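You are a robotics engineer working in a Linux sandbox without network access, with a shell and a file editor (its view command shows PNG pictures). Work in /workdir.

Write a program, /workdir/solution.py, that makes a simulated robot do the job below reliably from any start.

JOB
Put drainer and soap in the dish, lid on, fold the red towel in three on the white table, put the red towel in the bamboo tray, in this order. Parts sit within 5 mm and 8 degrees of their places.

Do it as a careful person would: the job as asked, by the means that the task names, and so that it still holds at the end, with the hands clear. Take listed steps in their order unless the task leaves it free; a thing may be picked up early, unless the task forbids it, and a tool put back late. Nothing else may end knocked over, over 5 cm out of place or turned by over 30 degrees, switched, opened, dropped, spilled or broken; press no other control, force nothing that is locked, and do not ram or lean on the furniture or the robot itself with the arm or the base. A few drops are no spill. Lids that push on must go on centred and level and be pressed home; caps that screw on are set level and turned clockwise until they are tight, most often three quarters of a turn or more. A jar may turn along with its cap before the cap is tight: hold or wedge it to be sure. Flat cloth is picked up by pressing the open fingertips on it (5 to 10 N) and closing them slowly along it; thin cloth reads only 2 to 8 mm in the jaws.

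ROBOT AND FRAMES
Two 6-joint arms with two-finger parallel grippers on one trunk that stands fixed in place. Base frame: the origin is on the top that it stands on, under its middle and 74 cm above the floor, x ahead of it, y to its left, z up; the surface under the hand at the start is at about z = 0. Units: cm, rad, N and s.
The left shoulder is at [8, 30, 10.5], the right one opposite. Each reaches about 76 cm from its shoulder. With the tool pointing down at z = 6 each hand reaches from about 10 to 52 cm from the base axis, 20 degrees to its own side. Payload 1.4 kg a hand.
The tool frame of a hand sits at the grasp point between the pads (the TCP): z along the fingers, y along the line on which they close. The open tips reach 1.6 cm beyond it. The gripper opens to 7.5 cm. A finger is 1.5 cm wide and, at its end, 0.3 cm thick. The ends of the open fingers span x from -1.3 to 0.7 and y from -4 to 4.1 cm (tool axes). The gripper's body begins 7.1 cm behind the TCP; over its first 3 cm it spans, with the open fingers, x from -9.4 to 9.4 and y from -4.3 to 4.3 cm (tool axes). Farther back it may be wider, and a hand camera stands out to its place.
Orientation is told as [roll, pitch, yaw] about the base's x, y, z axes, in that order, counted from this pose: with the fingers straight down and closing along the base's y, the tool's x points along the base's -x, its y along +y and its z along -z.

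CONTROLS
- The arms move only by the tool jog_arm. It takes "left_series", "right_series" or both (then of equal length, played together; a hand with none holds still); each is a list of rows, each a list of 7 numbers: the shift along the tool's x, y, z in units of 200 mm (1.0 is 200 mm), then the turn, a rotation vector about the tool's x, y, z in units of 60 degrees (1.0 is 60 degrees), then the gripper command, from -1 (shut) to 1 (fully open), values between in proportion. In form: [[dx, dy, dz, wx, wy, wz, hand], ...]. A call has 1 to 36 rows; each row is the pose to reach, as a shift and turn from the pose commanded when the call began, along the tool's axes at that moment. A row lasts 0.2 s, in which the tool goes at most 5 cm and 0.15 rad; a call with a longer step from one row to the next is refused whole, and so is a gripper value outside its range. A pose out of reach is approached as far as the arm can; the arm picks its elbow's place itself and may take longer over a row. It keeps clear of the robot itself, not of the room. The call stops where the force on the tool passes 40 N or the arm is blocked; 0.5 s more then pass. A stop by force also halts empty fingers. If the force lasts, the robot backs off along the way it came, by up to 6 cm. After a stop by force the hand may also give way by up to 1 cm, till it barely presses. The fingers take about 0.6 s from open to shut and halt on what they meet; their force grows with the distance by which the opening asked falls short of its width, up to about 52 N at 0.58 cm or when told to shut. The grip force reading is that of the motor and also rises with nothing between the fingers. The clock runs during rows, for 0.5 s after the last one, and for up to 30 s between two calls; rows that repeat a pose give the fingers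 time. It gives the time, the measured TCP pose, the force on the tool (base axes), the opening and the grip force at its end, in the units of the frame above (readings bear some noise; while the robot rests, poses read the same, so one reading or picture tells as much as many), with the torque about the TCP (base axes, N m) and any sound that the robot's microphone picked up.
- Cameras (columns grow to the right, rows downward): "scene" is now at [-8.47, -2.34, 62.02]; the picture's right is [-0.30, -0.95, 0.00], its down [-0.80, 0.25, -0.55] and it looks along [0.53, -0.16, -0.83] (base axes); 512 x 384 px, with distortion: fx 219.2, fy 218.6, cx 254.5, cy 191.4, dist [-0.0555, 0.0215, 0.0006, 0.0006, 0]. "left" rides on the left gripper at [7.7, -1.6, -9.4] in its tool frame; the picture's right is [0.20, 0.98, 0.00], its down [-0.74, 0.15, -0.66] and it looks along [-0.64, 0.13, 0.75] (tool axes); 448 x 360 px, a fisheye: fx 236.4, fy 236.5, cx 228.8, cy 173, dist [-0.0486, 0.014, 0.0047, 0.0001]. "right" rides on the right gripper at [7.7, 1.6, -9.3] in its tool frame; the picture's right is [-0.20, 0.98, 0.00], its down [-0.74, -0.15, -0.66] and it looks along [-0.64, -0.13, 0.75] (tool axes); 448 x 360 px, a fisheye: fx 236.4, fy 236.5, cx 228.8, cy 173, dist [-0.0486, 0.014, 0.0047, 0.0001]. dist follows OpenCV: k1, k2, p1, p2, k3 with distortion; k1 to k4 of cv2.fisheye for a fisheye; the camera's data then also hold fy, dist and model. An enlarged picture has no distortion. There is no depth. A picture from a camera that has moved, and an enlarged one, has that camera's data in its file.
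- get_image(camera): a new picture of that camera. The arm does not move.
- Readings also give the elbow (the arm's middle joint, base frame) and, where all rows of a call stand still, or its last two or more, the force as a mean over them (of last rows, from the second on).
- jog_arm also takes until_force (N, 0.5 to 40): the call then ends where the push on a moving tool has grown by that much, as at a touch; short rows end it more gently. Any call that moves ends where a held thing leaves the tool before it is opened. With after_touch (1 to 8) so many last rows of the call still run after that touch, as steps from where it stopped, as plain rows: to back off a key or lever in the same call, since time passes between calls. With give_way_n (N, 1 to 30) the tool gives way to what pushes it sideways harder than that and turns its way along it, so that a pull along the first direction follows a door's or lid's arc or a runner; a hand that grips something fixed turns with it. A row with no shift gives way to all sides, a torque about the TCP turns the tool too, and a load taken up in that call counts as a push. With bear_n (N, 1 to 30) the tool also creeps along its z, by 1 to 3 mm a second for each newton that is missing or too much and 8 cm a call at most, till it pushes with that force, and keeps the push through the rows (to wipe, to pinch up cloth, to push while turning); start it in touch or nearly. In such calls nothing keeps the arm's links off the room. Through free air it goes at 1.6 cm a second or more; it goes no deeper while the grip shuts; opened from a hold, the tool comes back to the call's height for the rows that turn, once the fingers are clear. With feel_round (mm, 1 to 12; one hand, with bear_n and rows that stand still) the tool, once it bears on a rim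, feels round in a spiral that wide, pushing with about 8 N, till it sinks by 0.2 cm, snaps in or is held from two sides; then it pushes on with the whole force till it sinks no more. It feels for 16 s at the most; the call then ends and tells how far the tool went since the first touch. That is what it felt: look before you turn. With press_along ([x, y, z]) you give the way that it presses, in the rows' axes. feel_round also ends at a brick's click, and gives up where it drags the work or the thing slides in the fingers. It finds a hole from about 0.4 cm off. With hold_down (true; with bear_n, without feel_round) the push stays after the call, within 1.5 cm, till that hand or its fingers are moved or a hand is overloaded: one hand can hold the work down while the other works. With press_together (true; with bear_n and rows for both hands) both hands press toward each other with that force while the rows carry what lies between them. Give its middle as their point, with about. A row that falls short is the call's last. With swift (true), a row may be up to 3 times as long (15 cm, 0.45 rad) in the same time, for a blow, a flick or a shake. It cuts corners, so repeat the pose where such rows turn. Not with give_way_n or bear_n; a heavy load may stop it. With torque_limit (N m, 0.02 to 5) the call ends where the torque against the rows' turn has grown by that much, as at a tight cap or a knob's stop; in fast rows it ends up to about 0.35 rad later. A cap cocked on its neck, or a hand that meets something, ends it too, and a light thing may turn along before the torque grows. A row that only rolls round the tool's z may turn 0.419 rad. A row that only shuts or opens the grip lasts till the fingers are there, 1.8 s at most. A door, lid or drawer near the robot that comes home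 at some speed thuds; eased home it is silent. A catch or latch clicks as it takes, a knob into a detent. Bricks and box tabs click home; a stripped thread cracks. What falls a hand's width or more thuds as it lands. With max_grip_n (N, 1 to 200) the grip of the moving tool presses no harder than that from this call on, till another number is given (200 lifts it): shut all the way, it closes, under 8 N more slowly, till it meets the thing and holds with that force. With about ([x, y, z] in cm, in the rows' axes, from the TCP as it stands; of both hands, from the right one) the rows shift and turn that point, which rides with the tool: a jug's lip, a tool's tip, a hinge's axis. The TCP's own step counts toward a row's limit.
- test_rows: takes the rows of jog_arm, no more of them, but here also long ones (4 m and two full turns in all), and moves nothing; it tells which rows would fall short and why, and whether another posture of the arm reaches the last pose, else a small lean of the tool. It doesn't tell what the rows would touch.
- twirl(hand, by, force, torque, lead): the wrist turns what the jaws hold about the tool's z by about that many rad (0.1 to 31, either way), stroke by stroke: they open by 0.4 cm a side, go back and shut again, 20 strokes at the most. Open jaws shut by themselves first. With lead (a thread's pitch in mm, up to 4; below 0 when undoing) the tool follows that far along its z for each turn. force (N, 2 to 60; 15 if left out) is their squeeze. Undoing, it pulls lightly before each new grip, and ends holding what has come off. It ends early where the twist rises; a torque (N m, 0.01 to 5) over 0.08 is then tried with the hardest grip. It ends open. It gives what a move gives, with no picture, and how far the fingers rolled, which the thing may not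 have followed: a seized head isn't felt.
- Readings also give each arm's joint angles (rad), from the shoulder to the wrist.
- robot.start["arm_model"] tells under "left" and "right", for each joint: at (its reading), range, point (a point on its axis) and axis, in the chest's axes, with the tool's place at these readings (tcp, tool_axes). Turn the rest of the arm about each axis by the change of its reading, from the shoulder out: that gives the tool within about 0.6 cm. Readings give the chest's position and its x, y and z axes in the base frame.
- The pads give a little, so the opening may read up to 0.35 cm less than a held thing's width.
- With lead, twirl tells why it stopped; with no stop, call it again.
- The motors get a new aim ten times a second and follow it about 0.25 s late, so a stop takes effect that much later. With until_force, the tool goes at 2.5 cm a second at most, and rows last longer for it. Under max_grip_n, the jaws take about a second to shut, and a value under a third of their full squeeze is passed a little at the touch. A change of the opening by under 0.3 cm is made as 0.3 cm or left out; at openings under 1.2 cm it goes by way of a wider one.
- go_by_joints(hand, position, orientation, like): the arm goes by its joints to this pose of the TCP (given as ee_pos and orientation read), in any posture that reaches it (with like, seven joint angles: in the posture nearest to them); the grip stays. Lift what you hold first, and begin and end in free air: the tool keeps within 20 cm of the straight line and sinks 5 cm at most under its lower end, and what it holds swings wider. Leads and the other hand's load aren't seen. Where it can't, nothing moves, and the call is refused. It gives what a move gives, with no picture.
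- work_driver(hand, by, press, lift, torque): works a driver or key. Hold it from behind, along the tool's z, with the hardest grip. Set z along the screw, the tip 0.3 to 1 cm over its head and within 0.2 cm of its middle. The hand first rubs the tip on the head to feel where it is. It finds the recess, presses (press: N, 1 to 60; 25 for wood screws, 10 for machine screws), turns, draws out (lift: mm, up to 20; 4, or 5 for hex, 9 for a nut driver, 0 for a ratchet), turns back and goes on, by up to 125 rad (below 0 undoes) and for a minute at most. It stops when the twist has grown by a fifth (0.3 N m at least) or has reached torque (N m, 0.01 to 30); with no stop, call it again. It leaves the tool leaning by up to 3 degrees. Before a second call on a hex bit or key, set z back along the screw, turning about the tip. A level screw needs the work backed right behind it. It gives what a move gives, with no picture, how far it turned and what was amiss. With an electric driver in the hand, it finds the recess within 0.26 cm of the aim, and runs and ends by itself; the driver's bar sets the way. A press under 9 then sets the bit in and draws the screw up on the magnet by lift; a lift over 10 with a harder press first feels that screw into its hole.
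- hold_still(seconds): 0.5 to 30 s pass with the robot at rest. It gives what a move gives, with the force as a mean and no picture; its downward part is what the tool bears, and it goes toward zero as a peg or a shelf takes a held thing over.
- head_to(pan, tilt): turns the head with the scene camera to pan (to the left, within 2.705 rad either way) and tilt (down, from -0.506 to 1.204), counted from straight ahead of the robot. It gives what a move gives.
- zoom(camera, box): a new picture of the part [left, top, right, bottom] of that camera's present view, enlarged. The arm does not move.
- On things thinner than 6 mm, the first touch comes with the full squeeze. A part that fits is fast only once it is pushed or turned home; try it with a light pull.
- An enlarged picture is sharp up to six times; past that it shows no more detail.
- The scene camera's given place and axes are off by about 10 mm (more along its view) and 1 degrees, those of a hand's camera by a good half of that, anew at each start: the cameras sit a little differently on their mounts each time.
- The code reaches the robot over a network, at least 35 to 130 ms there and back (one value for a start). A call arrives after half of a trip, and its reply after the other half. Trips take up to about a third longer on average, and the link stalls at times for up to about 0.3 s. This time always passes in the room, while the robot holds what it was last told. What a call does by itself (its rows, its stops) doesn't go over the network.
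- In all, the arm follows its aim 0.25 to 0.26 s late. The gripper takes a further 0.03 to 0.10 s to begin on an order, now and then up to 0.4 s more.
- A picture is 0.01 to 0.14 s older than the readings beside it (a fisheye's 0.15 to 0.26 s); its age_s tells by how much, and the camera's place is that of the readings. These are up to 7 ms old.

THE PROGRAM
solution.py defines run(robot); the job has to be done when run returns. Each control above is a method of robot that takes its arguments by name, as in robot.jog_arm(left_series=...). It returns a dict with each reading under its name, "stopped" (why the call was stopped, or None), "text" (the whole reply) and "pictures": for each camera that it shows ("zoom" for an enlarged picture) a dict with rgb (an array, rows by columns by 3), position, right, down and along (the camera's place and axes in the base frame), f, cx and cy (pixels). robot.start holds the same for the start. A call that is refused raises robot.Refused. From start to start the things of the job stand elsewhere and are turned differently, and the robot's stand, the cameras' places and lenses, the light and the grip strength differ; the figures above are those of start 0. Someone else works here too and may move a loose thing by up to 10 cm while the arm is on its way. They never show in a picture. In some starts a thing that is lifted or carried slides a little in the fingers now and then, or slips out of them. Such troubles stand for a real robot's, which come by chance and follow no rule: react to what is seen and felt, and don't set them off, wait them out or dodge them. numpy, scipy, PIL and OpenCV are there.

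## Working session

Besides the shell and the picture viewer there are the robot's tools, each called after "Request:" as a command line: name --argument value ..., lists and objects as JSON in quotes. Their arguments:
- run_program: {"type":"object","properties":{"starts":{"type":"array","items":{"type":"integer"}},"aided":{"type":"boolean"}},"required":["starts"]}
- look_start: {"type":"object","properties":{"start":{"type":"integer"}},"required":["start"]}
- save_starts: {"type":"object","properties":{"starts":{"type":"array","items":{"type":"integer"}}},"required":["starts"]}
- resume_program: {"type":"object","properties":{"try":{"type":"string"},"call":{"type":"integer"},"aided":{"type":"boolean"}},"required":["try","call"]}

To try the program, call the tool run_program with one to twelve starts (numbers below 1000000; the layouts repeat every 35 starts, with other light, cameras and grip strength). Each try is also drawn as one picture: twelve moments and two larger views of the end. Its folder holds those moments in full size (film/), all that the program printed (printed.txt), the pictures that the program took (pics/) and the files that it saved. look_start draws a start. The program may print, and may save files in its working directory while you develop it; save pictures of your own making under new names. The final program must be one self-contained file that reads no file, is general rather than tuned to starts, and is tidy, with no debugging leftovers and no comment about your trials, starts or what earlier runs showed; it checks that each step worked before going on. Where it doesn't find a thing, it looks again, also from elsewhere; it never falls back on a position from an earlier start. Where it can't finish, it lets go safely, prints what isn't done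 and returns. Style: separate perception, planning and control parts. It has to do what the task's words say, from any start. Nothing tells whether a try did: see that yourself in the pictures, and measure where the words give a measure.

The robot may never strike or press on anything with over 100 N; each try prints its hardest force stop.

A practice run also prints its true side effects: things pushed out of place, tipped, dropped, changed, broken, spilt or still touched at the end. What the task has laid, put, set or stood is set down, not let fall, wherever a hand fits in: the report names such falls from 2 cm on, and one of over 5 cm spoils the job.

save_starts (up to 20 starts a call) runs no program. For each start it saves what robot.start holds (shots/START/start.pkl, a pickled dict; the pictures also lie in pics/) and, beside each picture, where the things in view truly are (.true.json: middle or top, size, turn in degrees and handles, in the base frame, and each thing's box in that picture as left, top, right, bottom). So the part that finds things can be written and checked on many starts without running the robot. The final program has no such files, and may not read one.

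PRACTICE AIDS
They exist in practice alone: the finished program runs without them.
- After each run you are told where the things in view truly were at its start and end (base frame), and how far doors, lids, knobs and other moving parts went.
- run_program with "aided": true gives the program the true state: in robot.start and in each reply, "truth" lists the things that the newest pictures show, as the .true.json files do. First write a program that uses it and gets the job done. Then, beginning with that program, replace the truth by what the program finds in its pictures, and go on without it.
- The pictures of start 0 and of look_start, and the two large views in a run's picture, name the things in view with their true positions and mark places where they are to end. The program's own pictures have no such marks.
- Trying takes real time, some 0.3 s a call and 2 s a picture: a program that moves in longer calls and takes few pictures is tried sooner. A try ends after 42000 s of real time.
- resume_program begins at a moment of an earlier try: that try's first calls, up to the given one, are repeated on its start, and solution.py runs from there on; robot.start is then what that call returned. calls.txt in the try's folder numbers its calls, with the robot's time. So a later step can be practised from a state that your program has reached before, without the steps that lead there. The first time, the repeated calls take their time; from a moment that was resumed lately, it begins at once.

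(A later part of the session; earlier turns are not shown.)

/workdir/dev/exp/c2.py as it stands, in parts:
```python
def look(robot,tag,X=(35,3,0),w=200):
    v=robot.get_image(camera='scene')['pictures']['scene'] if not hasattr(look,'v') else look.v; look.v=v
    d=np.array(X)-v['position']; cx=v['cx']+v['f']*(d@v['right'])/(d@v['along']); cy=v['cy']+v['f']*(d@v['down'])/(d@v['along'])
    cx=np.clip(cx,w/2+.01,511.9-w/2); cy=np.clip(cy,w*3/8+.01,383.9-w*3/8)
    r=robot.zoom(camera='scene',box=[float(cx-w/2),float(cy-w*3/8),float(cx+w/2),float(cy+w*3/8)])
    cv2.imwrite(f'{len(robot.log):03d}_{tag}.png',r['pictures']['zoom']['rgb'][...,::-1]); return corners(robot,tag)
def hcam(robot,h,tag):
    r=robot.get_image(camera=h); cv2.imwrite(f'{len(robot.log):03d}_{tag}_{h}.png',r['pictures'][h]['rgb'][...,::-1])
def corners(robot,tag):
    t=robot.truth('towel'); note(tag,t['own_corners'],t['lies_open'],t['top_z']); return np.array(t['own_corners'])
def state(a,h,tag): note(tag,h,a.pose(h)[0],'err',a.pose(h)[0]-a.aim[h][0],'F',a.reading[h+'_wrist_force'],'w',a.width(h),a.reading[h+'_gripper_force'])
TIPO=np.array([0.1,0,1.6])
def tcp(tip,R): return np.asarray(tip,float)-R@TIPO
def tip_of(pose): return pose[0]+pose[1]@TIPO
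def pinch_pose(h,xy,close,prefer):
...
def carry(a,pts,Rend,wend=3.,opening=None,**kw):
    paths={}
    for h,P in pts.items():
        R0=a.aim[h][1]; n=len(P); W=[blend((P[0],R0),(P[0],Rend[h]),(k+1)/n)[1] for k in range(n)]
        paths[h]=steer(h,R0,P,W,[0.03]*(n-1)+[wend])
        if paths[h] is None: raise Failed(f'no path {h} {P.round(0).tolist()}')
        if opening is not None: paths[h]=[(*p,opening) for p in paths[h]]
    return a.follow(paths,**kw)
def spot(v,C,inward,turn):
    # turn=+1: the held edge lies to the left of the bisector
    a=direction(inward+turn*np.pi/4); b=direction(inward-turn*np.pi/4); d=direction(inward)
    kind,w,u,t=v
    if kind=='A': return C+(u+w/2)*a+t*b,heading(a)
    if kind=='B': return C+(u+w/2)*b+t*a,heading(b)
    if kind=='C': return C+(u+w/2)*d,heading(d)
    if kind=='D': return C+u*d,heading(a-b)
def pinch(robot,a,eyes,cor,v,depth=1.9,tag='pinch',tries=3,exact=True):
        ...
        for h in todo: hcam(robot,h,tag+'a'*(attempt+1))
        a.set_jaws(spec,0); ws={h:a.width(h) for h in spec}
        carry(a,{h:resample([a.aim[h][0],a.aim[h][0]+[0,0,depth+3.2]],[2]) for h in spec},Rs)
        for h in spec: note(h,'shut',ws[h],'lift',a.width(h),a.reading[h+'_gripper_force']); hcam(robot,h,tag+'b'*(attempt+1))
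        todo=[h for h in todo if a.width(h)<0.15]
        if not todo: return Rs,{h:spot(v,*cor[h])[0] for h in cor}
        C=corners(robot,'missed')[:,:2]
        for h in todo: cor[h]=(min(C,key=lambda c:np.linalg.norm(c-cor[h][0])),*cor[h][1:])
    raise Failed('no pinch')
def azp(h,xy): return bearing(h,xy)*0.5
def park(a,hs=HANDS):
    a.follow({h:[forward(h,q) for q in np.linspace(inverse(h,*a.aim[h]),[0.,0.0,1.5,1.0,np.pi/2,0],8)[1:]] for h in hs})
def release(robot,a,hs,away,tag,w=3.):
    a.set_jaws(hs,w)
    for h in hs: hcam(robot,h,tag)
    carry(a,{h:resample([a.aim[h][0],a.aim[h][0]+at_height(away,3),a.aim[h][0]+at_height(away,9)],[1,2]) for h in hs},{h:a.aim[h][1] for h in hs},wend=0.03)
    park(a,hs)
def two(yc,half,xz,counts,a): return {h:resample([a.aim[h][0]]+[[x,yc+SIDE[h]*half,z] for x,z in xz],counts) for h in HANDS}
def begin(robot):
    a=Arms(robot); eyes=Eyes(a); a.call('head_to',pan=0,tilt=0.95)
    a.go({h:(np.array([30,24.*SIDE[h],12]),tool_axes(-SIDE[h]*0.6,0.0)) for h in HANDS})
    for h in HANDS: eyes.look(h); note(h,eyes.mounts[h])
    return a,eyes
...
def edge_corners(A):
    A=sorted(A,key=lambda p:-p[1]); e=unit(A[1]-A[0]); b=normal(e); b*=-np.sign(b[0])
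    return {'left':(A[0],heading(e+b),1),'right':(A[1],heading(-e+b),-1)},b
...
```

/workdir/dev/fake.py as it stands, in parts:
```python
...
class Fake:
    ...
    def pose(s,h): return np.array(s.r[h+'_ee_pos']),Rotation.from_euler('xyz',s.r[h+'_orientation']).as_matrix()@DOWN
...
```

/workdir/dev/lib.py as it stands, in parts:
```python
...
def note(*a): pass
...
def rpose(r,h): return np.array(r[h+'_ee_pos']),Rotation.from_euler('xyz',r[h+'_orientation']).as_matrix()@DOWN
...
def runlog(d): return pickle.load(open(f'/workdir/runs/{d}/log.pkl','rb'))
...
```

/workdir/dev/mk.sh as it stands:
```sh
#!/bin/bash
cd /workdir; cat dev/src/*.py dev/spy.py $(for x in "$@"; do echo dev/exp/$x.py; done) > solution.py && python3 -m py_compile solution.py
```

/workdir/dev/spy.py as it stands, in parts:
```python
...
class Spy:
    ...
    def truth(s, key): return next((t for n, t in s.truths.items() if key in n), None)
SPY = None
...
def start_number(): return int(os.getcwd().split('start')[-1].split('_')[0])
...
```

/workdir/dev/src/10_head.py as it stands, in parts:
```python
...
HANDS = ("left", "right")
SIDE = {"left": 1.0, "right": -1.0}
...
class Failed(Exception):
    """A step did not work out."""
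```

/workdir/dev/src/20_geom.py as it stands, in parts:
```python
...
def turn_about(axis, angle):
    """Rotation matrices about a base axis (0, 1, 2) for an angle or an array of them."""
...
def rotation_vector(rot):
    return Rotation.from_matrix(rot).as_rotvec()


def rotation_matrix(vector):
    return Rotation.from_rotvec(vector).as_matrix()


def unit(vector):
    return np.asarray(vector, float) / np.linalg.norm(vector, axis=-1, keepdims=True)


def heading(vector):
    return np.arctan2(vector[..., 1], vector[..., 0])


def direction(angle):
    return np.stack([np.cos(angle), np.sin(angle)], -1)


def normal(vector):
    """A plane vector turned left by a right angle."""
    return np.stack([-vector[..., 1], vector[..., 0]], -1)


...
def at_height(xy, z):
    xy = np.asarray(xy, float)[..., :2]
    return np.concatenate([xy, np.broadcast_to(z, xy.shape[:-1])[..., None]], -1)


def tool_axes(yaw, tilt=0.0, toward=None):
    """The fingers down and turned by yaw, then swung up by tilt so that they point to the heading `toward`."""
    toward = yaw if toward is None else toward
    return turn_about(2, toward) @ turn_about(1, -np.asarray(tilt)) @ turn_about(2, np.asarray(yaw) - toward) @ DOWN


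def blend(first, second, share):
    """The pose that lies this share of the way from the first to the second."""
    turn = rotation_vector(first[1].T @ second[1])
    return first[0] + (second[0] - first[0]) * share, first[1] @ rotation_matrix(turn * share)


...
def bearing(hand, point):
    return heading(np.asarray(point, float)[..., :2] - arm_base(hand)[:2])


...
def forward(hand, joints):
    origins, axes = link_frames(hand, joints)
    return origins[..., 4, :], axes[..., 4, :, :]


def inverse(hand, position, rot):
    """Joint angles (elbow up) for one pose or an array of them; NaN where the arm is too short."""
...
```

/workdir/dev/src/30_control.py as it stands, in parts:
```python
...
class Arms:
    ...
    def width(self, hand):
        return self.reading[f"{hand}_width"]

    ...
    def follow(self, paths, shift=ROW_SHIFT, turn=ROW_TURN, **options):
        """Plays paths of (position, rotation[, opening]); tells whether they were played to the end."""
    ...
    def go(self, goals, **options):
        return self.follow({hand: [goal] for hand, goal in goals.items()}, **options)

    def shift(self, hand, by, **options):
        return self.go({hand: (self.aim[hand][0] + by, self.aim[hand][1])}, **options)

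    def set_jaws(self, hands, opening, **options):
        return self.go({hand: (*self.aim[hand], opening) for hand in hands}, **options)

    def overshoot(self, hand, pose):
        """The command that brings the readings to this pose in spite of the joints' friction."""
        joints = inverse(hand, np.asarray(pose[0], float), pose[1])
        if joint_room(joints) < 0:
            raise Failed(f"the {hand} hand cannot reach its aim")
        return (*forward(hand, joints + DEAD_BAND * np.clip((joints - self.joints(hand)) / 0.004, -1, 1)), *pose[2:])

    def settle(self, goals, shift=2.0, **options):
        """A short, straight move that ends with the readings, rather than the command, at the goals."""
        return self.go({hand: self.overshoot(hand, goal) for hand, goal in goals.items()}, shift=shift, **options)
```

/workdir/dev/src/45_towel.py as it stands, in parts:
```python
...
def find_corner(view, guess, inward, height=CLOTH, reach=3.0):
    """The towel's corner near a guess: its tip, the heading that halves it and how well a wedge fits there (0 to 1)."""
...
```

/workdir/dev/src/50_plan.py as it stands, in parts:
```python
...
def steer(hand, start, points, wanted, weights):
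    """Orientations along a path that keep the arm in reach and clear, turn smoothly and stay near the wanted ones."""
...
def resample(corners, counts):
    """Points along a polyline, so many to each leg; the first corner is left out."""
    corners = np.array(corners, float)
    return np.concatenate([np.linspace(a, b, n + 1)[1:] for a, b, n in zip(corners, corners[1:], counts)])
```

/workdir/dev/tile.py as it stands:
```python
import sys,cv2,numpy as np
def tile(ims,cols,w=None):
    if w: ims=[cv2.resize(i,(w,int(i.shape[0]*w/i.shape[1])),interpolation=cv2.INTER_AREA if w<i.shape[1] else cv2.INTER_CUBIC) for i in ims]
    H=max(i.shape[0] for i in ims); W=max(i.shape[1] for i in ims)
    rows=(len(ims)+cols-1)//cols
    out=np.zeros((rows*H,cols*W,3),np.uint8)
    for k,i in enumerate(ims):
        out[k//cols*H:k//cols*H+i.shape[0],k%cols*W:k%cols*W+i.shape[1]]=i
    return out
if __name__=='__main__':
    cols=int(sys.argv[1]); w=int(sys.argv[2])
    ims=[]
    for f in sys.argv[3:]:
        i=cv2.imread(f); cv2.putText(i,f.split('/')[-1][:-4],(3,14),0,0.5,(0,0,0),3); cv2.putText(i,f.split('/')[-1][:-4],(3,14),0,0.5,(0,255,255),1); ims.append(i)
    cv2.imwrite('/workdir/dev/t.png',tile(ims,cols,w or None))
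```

```bash
cd /workdir && cat > dev/t4.py <<'EOF'
exec(open('/workdir/dev/lib.py').read())
# replay commands to get the command at each call's end; regress joint error on J^T F
def jac(h,q):
    p,R=forward(h,q); J=np.zeros((6,6))
    for i in range(6):
        d=np.zeros(6); d[i]=1e-5; p2,R2=forward(h,q+d); J[:3,i]=(p2-p)/1e-5/100; J[3:,i]=rotation_vector(R2@R.T)/1e-5
    return J
rows=[]
for d in ['014_start22']+[f'013_start{n}' for n in (22,57,92,127,162,197)]:
    st,log=runlog(d); aim={h:rpose(st,h) for h in HANDS}; ok={h:not d.startswith('014') or True for h in HANDS}
    for n,name,kw,r in log:
        if name!='jog_arm': continue
        for h in HANDS:
            s=kw.get(h+'_series')
            if not s: continue
            row=np.array(s[-1]); p,R=aim[h]; aim[h]=(p+R@row[:3]*20,R@rotation_matrix(row[3:6]*np.pi/3))
            if r['stopped'] or 'out of reach' in r['text']: aim[h]=rpose(r,h); continue
            qm=inverse(h,*rpose(r,h)); qc=inverse(h,*aim[h]); W=np.r_[r[h+'_wrist_force'],r[h+'_ft_torque']]
            tau=jac(h,qm).T@W
            rows.append(np.r_[qm-qc,tau])
            if d.startswith('014'): 
                tip=lambda P:P[0]+P[1]@[0.1,0,1.6]
                print(n,h[0],'aim',tip(aim[h]),'got',tip(rpose(r,h)),'F',W[:3],'dq',(qm-qc)*1000,'w',r[h+'_width'])
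A=np.array(rows); A=A[np.isfinite(A).all(1)]
for i in range(6):
    k=np.polyfit(A[:,i],A[:,6+i],1); print(i,'K',k,'corr',np.corrcoef(A[:,i],A[:,6+i])[0,1])
EOF
python3 dev/t4.py | awk 'NR<=24 || /K/'
```

```text
1 l aim [43.51 29.72 20.59] got [43.5  29.83 20.58] F [ 2.1 -0.7  0.7] dq [-3.14 -0.53  0.95 -0.43  0.08  1.51] w 7.45
1 r aim [ 43.58 -29.57  20.88] got [ 43.58 -29.55  20.85] F [0.1 0.2 0.4] dq [ 0.26 -0.37  1.63 -1.29 -1.01 -1.42] w 7.45
6 l aim [55.   14.26  7.05] got [55.46 14.68  8.73] F [-3.3  1.8 -0.5] dq [ -7.   -15.01 -33.4   17.09  10.51   4.16] w 3.17
6 r aim [ 54.99 -11.46   7.06] got [ 55.25 -11.9    8.31] F [-2.2 -1.7  0.6] dq [ -8.18 -14.24 -20.28  16.75   2.41  -8.96] w 3.17
7 l aim [54.58 14.05  2.11] got [55.54 14.43  3.93] F [-1.1  0.9 -0.1] dq [ -9.12 -22.45 -25.07  -2.02   9.25  -1.76] w 3.17
7 r aim [ 54.55 -11.24   2.1 ] got [ 54.93 -11.6    3.22] F [-9.2 -4.2 -1.5] dq [ -6.29 -41.2   36.19 -29.64   4.71 -14.02] w 3.17
10 l aim [55.89 13.61 -2.5 ] got [56.98 13.72  0.64] F [10.  -4.   8.5] dq [ -5.34 -19.31 -81.16  55.08   6.14  -5.97] w 3.17
10 r aim [ 54.57 -11.39  -2.  ] got [ 55.12 -11.36   0.35] F [11.6  3.4  7.6] dq [ -3.7  -29.62 -33.07  27.79  -4.89 -14.58] w 3.17
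13 l aim [54.53 13.72 -2.5 ] got [55.34 13.89  0.66] F [ 6.2 -2.3 11. ] dq [ -5.56 -28.75 -67.95  60.52   5.47  -4.47] w 3.17
13 r aim [ 54.18 -11.75  -2.  ] got [ 54.39 -11.8    0.26] F [8.3 3.3 9.7] dq [ -3.3  -20.84 -49.14  54.58  -4.86 -10.87] w 3.17
16 r aim [ 54.83 -11.57  -2.  ] got [ 55.41 -11.53   0.3 ] F [-0.6 -0.2  5.5] dq [ -4.13 -31.3  -27.33  20.55  -5.05 -10.76] w 3.17
20 l aim [54.53 13.72 -2.5 ] got [55.7  13.46  0.75] F [-3.4  1.3  6.3] dq [ -4.02 -38.99 -47.62  24.22  -6.4   -1.81] w 0.14
20 r aim [ 54.83 -11.57  -2.  ] got [ 55.55 -11.2    0.29] F [5.  0.9 6.6] dq [ -0.72 -34.21 -19.82   4.77  -9.63  -9.84] w 0.36
24 l aim [56.28 13.04  1.53] got [56.52 13.16  2.03] F [-14.5   5.8  -3. ] dq [ -6.02 -23.12  26.72 -22.67  -8.44  -4.95] w 3.2
26 l aim [58.12 12.71 -1.72] got [58.42 12.53  0.8 ] F [ 8.9 -1.3 10.5] dq [  1.64 -38.91 -19.38  23.02   0.65   6.77] w 3.2
28 l aim [57.74 13.14 -1.72] got [58.03 12.75  0.83] F [ 7.2 -1.5 10.8] dq [  4.32 -40.72 -16.46  18.46  -1.94   8.7 ] w 3.2
31 l aim [57.74 13.14 -1.72] got [58.41 12.64  0.82] F [-3.2  1.1  5.1] dq [  3.05 -38.15 -16.19   1.67  -7.11   5.05] w 0.4
34 l aim [59.16 13.    2.51] got [58.86 12.89  2.99] F [-13.8   2.6  -1.4] dq [  1.35 -24.98  29.51  -7.15  -7.44  -9.18] w 3.2
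36 l aim [61.19 12.14 -0.62] got [61.69 11.87  1.03] F [ 6.5 -1.4  6. ] dq [  1.95 -18.3  -19.01   4.35  -2.39   0.92] w 3.2
38 l aim [59.48 13.27 -0.65] got [60.15 12.7   1.03] F [ 6.6 -0.9  5.6] dq [  2.5  -14.4  -23.57  -2.55 -14.89   5.52] w 3.2
40 l aim [60.46 13.91 -0.64] got [60.61 13.58  0.89] F [ 3.5 -0.2  4.4] dq [  2.26 -22.1  -11.15  10.84  -8.82   4.34] w 3.2
43 l aim [60.46 13.91 -0.64] got [60.59 13.47  0.94] F [ 1.4 -0.7  4.5] dq [  2.31 -19.16 -17.63  16.61 -15.47   1.84] w 0.22
44 l aim [60.39 13.93  4.46] got [60.34 13.59  4.83] F [-0.8  1.4 -1. ] dq [  2.8  -12.61  14.37 -13.34 -10.29   3.48] w 0.22
46 l aim [21.49 12.24  1.99] got [21.51 12.04  2.46] F [0.5 0.8 1.5] dq [ -4.35 -11.31  -9.66  10.35 -12.59  -3.41] w 0.22
0 K [20.13 -0.09] corr 0.33786398139725765
1 K [50.32 -0.63] corr 0.43802105282124393
2 K [53.33 -0.32] corr 0.6286194716135421
3 K [-18.38   0.09] corr -0.3364675545527115
4 K [5.28 0.  ] corr 0.3327638830235806
5 K [4.4  0.01] corr 0.21016429110553794
```

```bash
cd /workdir && cat > dev/t4.py <<'EOF'
exec(open('/workdir/dev/lib.py').read())
def jac(h,q):
    p,R=forward(h,q); J=np.zeros((6,6))
    for i in range(6):
        d=np.zeros(6); d[i]=1e-5; p2,R2=forward(h,q+d); J[:3,i]=(p2-p)/1e-5/100; J[3:,i]=rotation_vector(R2@R.T)/1e-5
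    return J
rows=[]
for d in [f'013_start{n}' for n in (22,57,92,127,162,197)]:
    st,log=runlog(d); aim={h:rpose(st,h) for h in HANDS}
    for n,name,kw,r in log:
        if name!='jog_arm': continue
        if r['stopped'] or 'out of reach' in r['text']: break
        for h in HANDS:
            s=kw.get(h+'_series')
            if not s: continue
            row=np.array(s[-1]); p,R=aim[h]; aim[h]=(p+R@row[:3]*20,R@rotation_matrix(row[3:6]*np.pi/3))
            qm=inverse(h,*rpose(r,h)); qc=inverse(h,*aim[h]); W=np.r_[r[h+'_wrist_force'],r[h+'_ft_torque']]
            tau=jac(h,qm).T@W
            rows.append(np.r_[qm-qc,tau])
            if d.endswith('t22') and h=='left': 
                tip=lambda P:P[0]+P[1]@[0.1,0,1.6]
                print(n,h[0],'aim',tip(aim[h]),'d',tip(rpose(r,h))-tip(aim[h]),'F',W[:3],'dq',((qm-qc)*1000).round(),'tau',tau,'w',r[h+'_width'])
A=np.array(rows); A=A[np.isfinite(A).all(1)]
for i in range(6):
    k=np.polyfit(A[:,i],A[:,6+i],1); print(i,'K',k,'corr',np.corrcoef(A[:,i],A[:,6+i])[0,1])
EOF
python3 dev/t4.py | cut -c1-200
```

```text
2 l aim [29.92 24.06 10.4 ] d [-0.04  0.1   0.  ] F [ 6.4 -1.   2.1] dq [ -9.  14. -13.  15.  -7.  -1.] tau [-0.22 -0.27 -1.92 -1.33  0.12 -0.04] w 7.49
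5 l aim [19.96  0.68  6.9 ] d [0.06 0.32 0.2 ] F [-1.7  4.5 -1.1] dq [ -8. -12.   9.   2.  -5.  -2.] tau [-0.17  0.46  1.53  1.14 -0.01  0.05] w 4.0
6 l aim [19.75  0.73  2.56] d [ 0.06 -0.01  0.57] F [ 1.1 -0.2  2.9] dq [ -6.  -9. -11.  16.  -8.  -4.] tau [-0.28 -0.81 -0.66  0.08  0.13 -0.06] w 4.0
0 K [-16.76  -0.31] corr -0.2048724053208879
1 K [-31.91   0.01] corr -0.5434535369784906
2 K [102.93   0.51] corr 0.7149893960567772
3 K [-84.15   0.89] corr -0.6275068478699464
4 K [9.34 0.14] corr 0.17782868057335877
5 K [ 3.94 -0.04] corr 0.36276970216110516
```

```bash
cd /workdir && cat > dev/exp/e8.py <<'EOF'
PV=[('B',3.2,1.3,1.6),('A',3.2,1.3,1.5),('C',3.2,2.0,0),('B',2.4,1.2,1.6)]
RV=['press','carpet6','carpet0']
def pinch2(robot,a,eyes,cor,v,depth=1.9,tag='pinch',servo=True):
    w=v[1]; Rs={}; cor=dict(cor); todo=list(cor); at={}
    for attempt in range(3):
        spec={h:spot(v,*cor[h]) for h in todo}
        for h,(xy,close) in spec.items():
            Rs[h],yaw,t=pinch_pose(h,xy,close,azp(h,xy)); note(h,'pinch',xy,'yaw',yaw,'tilt',t)
        if attempt==0: carry(a,{h:resample([a.aim[h][0],tcp([*spec[h][0],7],Rs[h])],[8]) for h in spec},Rs,opening=w)
        if servo:
            a.settle({h:(tcp([*spec[h][0],2.2],Rs[h]),Rs[h],w) for h in spec})
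            for h in todo:
                tip,inw,sc=find_corner(eyes.look(h),*cor[h][:2]); note(h,'seen',tip-cor[h][0],inw-cor[h][1],sc)
                if sc>0.75: cor[h]=(tip,inw,cor[h][2])
                spec[h]=spot(v,*cor[h]); Rs[h]=pinch_pose(h,*spec[h],azp(h,spec[h][0]))[0]
        press(a,{h:spec[h][0] for h in todo},Rs,w,depth)
        for h in todo: hcam(robot,h,tag+'a'*(attempt+1)); at[h]=tip_of(a.pose(h)); note(h,'pressed',at[h]-[*spec[h][0],0],a.reading[h+'_wrist_force'])
        a.set_jaws(spec,0); ws={h:a.width(h) for h in spec}
        carry(a,{h:resample([a.aim[h][0],a.aim[h][0]+[0,0,depth+3.2]],[2]) for h in spec},Rs)
        for h in spec: note(h,'shut',ws[h],'lift',a.width(h),a.reading[h+'_gripper_force']); hcam(robot,h,tag+'b'*(attempt+1))
        todo=[h for h in todo if a.width(h)<0.15]
        if not todo: return Rs,at
        C=corners(robot,'missed')[:,:2]
        for h in todo: cor[h]=(min(C,key=lambda c:np.linalg.norm(c-cor[h][0])),*cor[h][1:])
    raise Failed('no pinch')
def press(a,xy,Rs,w,depth):
    P={}
    for h in xy:
        p,R=a.overshoot(h,(tcp([*(xy[h]-0.3*direction(bearing(h,xy[h]))),1.5],Rs[h]),Rs[h])); P[h]=[(p,R,w),(p,R,w),(p-[0,0,1.2+depth],R,w)]
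    a.follow(P,shift=1.2)
def tips_path(a,pts,Rend,wend,**kw):
    # like carry, but the points are those of the fingertips
    paths={}
    for h,P in pts.items():
        R0=a.aim[h][1]; n=len(P); W=[blend((P[0],R0),(P[0],Rend[h]),(k+1)/n)[1] for k in range(n)]
        path=steer(h,R0,P+[0,0,1.],W,[0.03]*(n-1)+[wend])
        if path is None: raise Failed(f'no path {h} {P.round(0).tolist()}')
        paths[h]=[(tcp(p,R),R) for p,(_,R) in zip(P,path)]
    return a.follow(paths,**kw)
def twot(yc,half,xz,counts,a): return {h:resample([tip_of(a.aim[h])]+[[x,yc+SIDE[h]*half,z] for x,z in xz],counts) for h in HANDS}
@guarded
def run(robot):
    k=start_number()//35%12; v=PV[k%4]; mode=RV[k//4]; yc=1.; note('variant',v,mode,k%6)
    a,eyes=begin(robot)
    C=corners(robot,'start')[:,:2]
    e=unit(C[2]-C[3]); n=normal(e); n*=np.sign(n[1])
    pinch2(robot,a,eyes,{'right':(C[3],heading(e+n),-1),'left':(C[2],heading(-e+n*0.7),1)},('C',4.0,1.6,0),tag='p0',servo=False)
    carry(a,two(yc,12,[(38,20),(56,45)],[6,7],a),{h:tool_axes(-SIDE[h]*0.3,1.4,-SIDE[h]*0.3) for h in HANDS},wend=0.1,shift=3.5)
    carry(a,two(yc,12,[(46,39),(16,14),(23,4)],[3,9,3],a),{h:tool_axes(-SIDE[h]*1.0,0.2) for h in HANDS},wend=0.1,shift=4)
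    release(robot,a,HANDS,np.array([0.,0]),'r0')
    C=look(robot,'flat0')[:,:2]
    cor,b=edge_corners(C[:2])
    Rs,xy=pinch2(robot,a,eyes,cor,v,tag='p1'); note('spacing',np.linalg.norm(xy['left']-xy['right']))
    kind,w,u,t=v
    side,lip={'A':(u+w,t),'B':(t,u+w),'C':((u+w)*0.707,(u+w)*0.707)}[kind]; half=15-side-0.2; Lf=45-lip-0.5; x0=30.
    turn=turn_about(2,-heading(-b)); Rs={h:turn@Rs[h] for h in HANDS}
    lean=lambda t:{h:turn_about(2,-SIDE[h]*0.5)@turn_about(1,-t)@turn_about(2,SIDE[h]*0.5)@Rs[h] for h in HANDS}
    tips_path(a,twot(yc,half,[(42,20),(x0-3,Lf+3)],[4,7],a),lean(1.3),0.01,shift=3)
    look(robot,'hang1',(x0,yc,22),300)
    tips_path(a,twot(yc,half,[(x0+4,Lf-3),(x0+17,Lf-16.5)],[3,6],a),lean(0.5),0.01,shift=2.5)
    look(robot,'z1',(x0+8,yc,10),220)
    top=15-lip
    tips_path(a,twot(yc,half,[(x0+12,Lf-17.5),(x0-1.5,top+1.5)],[2,6],a),Rs,0.1,shift=2.5)
    look(robot,'z2',(x0+8,yc,5),170)
    pitch=0.6 if mode=='carpet6' else 0.0; Re={h:turn_about(1,-pitch)@Rs[h] for h in HANDS}
    xe=top+(w/2*{'A':0,'B':1,'C':0.7}[kind] if mode=='press' else 0)
    arc=[(x0+xe*np.sin(t),2.0+(top-1)*np.cos(t)) for t in np.linspace(0.2,np.pi/2,6)]
    tips_path(a,twot(yc,half,arc,[1]*6,a),Re,3.,shift=2)
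    for h in HANDS: hcam(robot,h,'d1')
    def at(h,d,z,*o): return (tcp(at_height(tip_of(a.aim[h])[:2]+d,z),a.aim[h][1]),a.aim[h][1],*o)
    if mode=='press':
        a.go({h:at(h,0,0.0) for h in HANDS},shift=1.0); a.set_jaws(HANDS,w+0.4)
        for h in HANDS: hcam(robot,h,'o1')
        a.follow({h:[at(h,0,3),at(h,0,8)] for h in HANDS},shift=2.5)
    else:
        a.go({h:at(h,0,1.5) for h in HANDS},shift=1.0); a.set_jaws(HANDS,1.3)
        for h in HANDS: hcam(robot,h,'o1')
        out={h:np.array({'A':[2,4.*SIDE[h]],'B':[6.,0],'C':[4.5,4.5*SIDE[h]]}[kind]) for h in HANDS}
        a.follow({h:[at(h,out[h],1.7),at(h,out[h]*1.15,4),at(h,out[h]*1.15,8)] for h in HANDS},shift=1.5)
    park(a)
    C=look(robot,'fold',X=(x0+8,yc,0),w=120)[:,:2]
    # carry
    kk=k%3; drag=k%6>=3; h='left'; L=np.array(sorted(C,key=lambda c:-c[1])); end=L[:2].mean(0); ax=unit(end-L[2:].mean(0))
    w,inset,close=[(4.5,3.3,heading(ax)),(5.0,1.7,heading(ax)),(4.5,2.0,heading(ax)+np.pi/2)][kk]
    g=end-ax*inset; R,yaw,_=pinch_pose(h,g,close,0.3)
    carry(a,{h:resample([a.aim[h][0],tcp([*g,6],R)],[8])},{h:R},opening=w)
    press(a,{h:g},{h:R},w,1.7); hcam(robot,h,'ka'); a.set_jaws([h],0); w0=a.width(h)
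    a.shift(h,np.array([0,0,6.]),shift=2); note('carry grip',w0,a.width(h),a.reading['left_gripper_force']); hcam(robot,h,'kb')
    tray=robot.truth('tray'); tray=next(t for n,t in SPY.truths.items() if 'tray' in n and 'inside' not in n); c=np.array(tray['middle'][:2]); d=direction(np.radians(67.))
    Rt=turn_about(2,heading(d)-heading(ax))@R; free=30-inset-(w/2 if kk<2 else 0); tail=c-d*15; p=tip_of(a.aim[h])
    if drag: P=resample([p,[*(g+ax*4),8],[*(tail+d*8),9],[*(c+d*(15-inset-3)),7],[*(c+d*(15-inset)),2.6]],[2,3,6,2]); tips_path(a,{h:P},{h:Rt},3.,shift=2.5)
    else:
        tips_path(a,{h:resample([p,[*(g-ax*6),18],[*(g-ax*8),free+5],[*(tail-d*1),free+5]],[3,4,5])},{h:turn_about(1,-0.8)@Rt},0.01,shift=3); look(robot,'khang',(*tail,15),220)
        tips_path(a,{h:resample([tip_of(a.aim[h]),[*(tail+d*0),free+1],[*(tail+d*5),free-3],[*(c+d*(15-inset-2)),6],[*(c+d*(15-inset)),2.6]],[2,2,7,2])},{h:Rt},3.,shift=2.5)
    hcam(robot,h,'kc'); a.go({h:at(h,0,0.9)},shift=1.0); a.set_jaws([h],w+0.4); a.follow({h:[at(h,0,4),at(h,0,10)]},shift=2.5)
    park(a,[h]); look(robot,'end',X=(*c,0),w=130)
EOF
dev/mk.sh c2 e8 && for n in 22 57 92 302 ; do python3 dev/fake.py $n "f.start['truth'][4]['own_corners']=[[48,14,0.3],[48,-15,0.3],[17.2,-0.2,3.1],[43.8,-9.5,0.3]]" 2>&1 | grep -E "SHORT|GAP|CRASH|FAILED|Error|line|variant" | head -8; done; python3 -c "
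import json;print([ (t['name'],list(t)) for t in json.load(open('/workdir/shots/22/pics/000_scene.true.json'))['things']][3:])"
```

```text
0 0s/0 variant [B,3.20,1.30,1.60] press 0
54 59s/1 CRASH Traceback (most recent call last):
  File "solution.py", line 594, in run
  File "solution.py", line 804, in run
KeyError: 'middle'
0 0s/0 variant [A,3.20,1.30,1.50] press 1
54 56s/1 CRASH Traceback (most recent call last):
  File "solution.py", line 594, in run
  File "solution.py", line 804, in run
KeyError: 'middle'
GAP [ 0.6 10.5 11.4] at 41.6
GAP [ 0.6 13.2 13.2] at 44.7
GAP [ 0.6 13.2 13.2] at 45.800000000000004
GAP [ 0.6 13.2 13.2] at 46.50000000000001
0 0s/0 variant [C,3.20,2.00,0] press 2
54 56s/1 CRASH Traceback (most recent call last):
  File "solution.py", line 594, in run
  File "solution.py", line 804, in run
SHORT right 9 [ 47.4 -12.1   9.6] [ 0.49  0.9   0.63  1.6   1.57 -1.08]
0 0s/0 variant [B,3.20,1.30,1.60] carpet0 2
54 60s/1 CRASH Traceback (most recent call last):
  File "solution.py", line 594, in run
  File "solution.py", line 804, in run
KeyError: 'middle'
[('teal china lid', ['name', 'centre', 'size', 'yaw', 'tilt', 'foot_top_z', 'box']), ('red towel', ['name', 'centre', 'corners', 'top_z', 'own_corners', 'lies_open', 'box']), ('white table', ['name', 'top', 'size', 'yaw']), ('bamboo tray inside', ['name', 'top', 'size', 'yaw']), ('bamboo tray', ['name', 'centre', 'size', 'yaw', 'tilt', 'foot_top_z', 'box'])]
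```

```bash
cd /workdir && sed -i "s/tray\['middle'\]/tray['centre']/" dev/exp/e8.py && dev/mk.sh c2 e8 && for n in 22 127 ; do python3 dev/fake.py $n "f.start['truth'][4]['own_corners']=[[48,14,0.3],[48,-15,0.3],[17.2,-0.2,3.1],[43.8,-9.5,0.3]]" 2>&1 | grep -E "SHORT|GAP|CRASH|FAILED|Error|line|variant|end" | head -8; done
```

```text
SHORT left 1 [51.5 49.5  5.6] [-0.34  1.12  0.38  1.52  1.58 -0.74]
SHORT left 2 [51.5 49.5  7.6] [-0.34   nan   nan   nan  1.58 -0.74]
SHORT left 3 [51.5 49.5  9.6] [-0.34   nan   nan   nan  1.58 -0.74]
SHORT left 4 [51.5 49.5 11.6] [-0.34   nan   nan   nan  1.58 -0.74]
0 0s/0 variant [B,3.20,1.30,1.60] press 0
61 72s/1 CRASH tion.from_matrix(rot).as_rotvec()
  File "scipy/spatial/transform/_rotation.pyx", line 1159, in scipy.spatial.transform._rotation.Rotation.from_matrix
SHORT left 1 [51.5 49.5  5.6] [-0.34  1.12  0.38  1.52  1.58 -0.74]
SHORT left 2 [51.5 49.5  7.6] [-0.34   nan   nan   nan  1.58 -0.74]
SHORT left 3 [51.5 49.5  9.6] [-0.34   nan   nan   nan  1.58 -0.74]
SHORT left 4 [51.5 49.5 11.6] [-0.34   nan   nan   nan  1.58 -0.74]
0 0s/0 variant [B,2.40,1.20,1.60] press 3
59 69s/1 CRASH tion.from_matrix(rot).as_rotvec()
  File "scipy/spatial/transform/_rotation.pyx", line 1159, in scipy.spatial.transform._rotation.Rotation.from_matrix
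```

```bash
cd /workdir && python3 - <<'EOF'
s=open('dev/exp/e8.py').read()
s=s.replace("Rt=turn_about(2,heading(d)-heading(ax))@R;","az=bearing(h,c+d*12); Rt=turn_about(2,az)@turn_about(1,-0.3)@turn_about(2,-az)@turn_about(2,heading(d)-heading(ax))@R;")
s=s.replace("a.follow({h:[at(h,0,4),at(h,0,10)]},shift=2.5)\n    park(a,[h])","carry(a,{h:resample([a.aim[h][0],a.aim[h][0]+[0,0,9]],[3])},{h:a.aim[h][1]},wend=0.03)\n    park(a,[h])")
s=s.replace("a.follow({h:[at(h,out[h],1.7),at(h,out[h]*1.15,4),at(h,out[h]*1.15,8)] for h in HANDS},shift=1.5)","tips_path(a,{h:resample([tip_of(a.aim[h])]+[at_height(tip_of(a.aim[h])[:2]+out[h]*f,z) for f,z in ((1,1.7),(1.15,4),(1.15,8))],[3,1,1]) for h in HANDS},{h:a.aim[h][1] for h in HANDS},0.03,shift=1.5)")
open('dev/exp/e8.py','w').write(s)
EOF
dev/mk.sh c2 e8 && for n in 22 127 92 197 302 407; do python3 dev/fake.py $n "f.start['truth'][4]['own_corners']=[[48,14,0.3],[48,-15,0.3],[17.2,-0.2,3.1],[43.8,-9.5,0.3]]" 2>&1 | grep -E "SHORT|GAP|CRASH|FAILED|Error|line|variant|end" | head -8; done
```

```text
0 0s/0 variant [B,3.20,1.30,1.60] press 0
63 73s/2 end [[48,14,0.30],[48,-15,0.30],[17.20,-0.20,3.10],[43.80,-9.50,0.30]] 0.32 6.10
0 0s/0 variant [B,2.40,1.20,1.60] press 3
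61 71s/2 end [[48,14,0.30],[48,-15,0.30],[17.20,-0.20,3.10],[43.80,-9.50,0.30]] 0.32 6.10
GAP [ 0.6 10.5 11.4] at 41.6
GAP [ 0.6 13.2 13.2] at 44.7
GAP [ 0.6 13.2 13.2] at 45.800000000000004
GAP [ 0.6 13.2 13.2] at 46.50000000000001
0 0s/0 variant [C,3.20,2.00,0] press 2
63 72s/2 end [[48,14,0.30],[48,-15,0.30],[17.20,-0.20,3.10],[43.80,-9.50,0.30]] 0.32 6.10
0 0s/0 variant [A,3.20,1.30,1.50] carpet6 5
61 69s/2 end [[48,14,0.30],[48,-15,0.30],[17.20,-0.20,3.10],[43.80,-9.50,0.30]] 0.32 6.10
0 0s/0 variant [B,3.20,1.30,1.60] carpet0 2
63 76s/2 end [[48,14,0.30],[48,-15,0.30],[17.20,-0.20,3.10],[43.80,-9.50,0.30]] 0.32 6.10
0 0s/0 variant [B,2.40,1.20,1.60] carpet0 5
61 73s/2 end [[48,14,0.30],[48,-15,0.30],[17.20,-0.20,3.10],[43.80,-9.50,0.30]] 0.32 6.10
```

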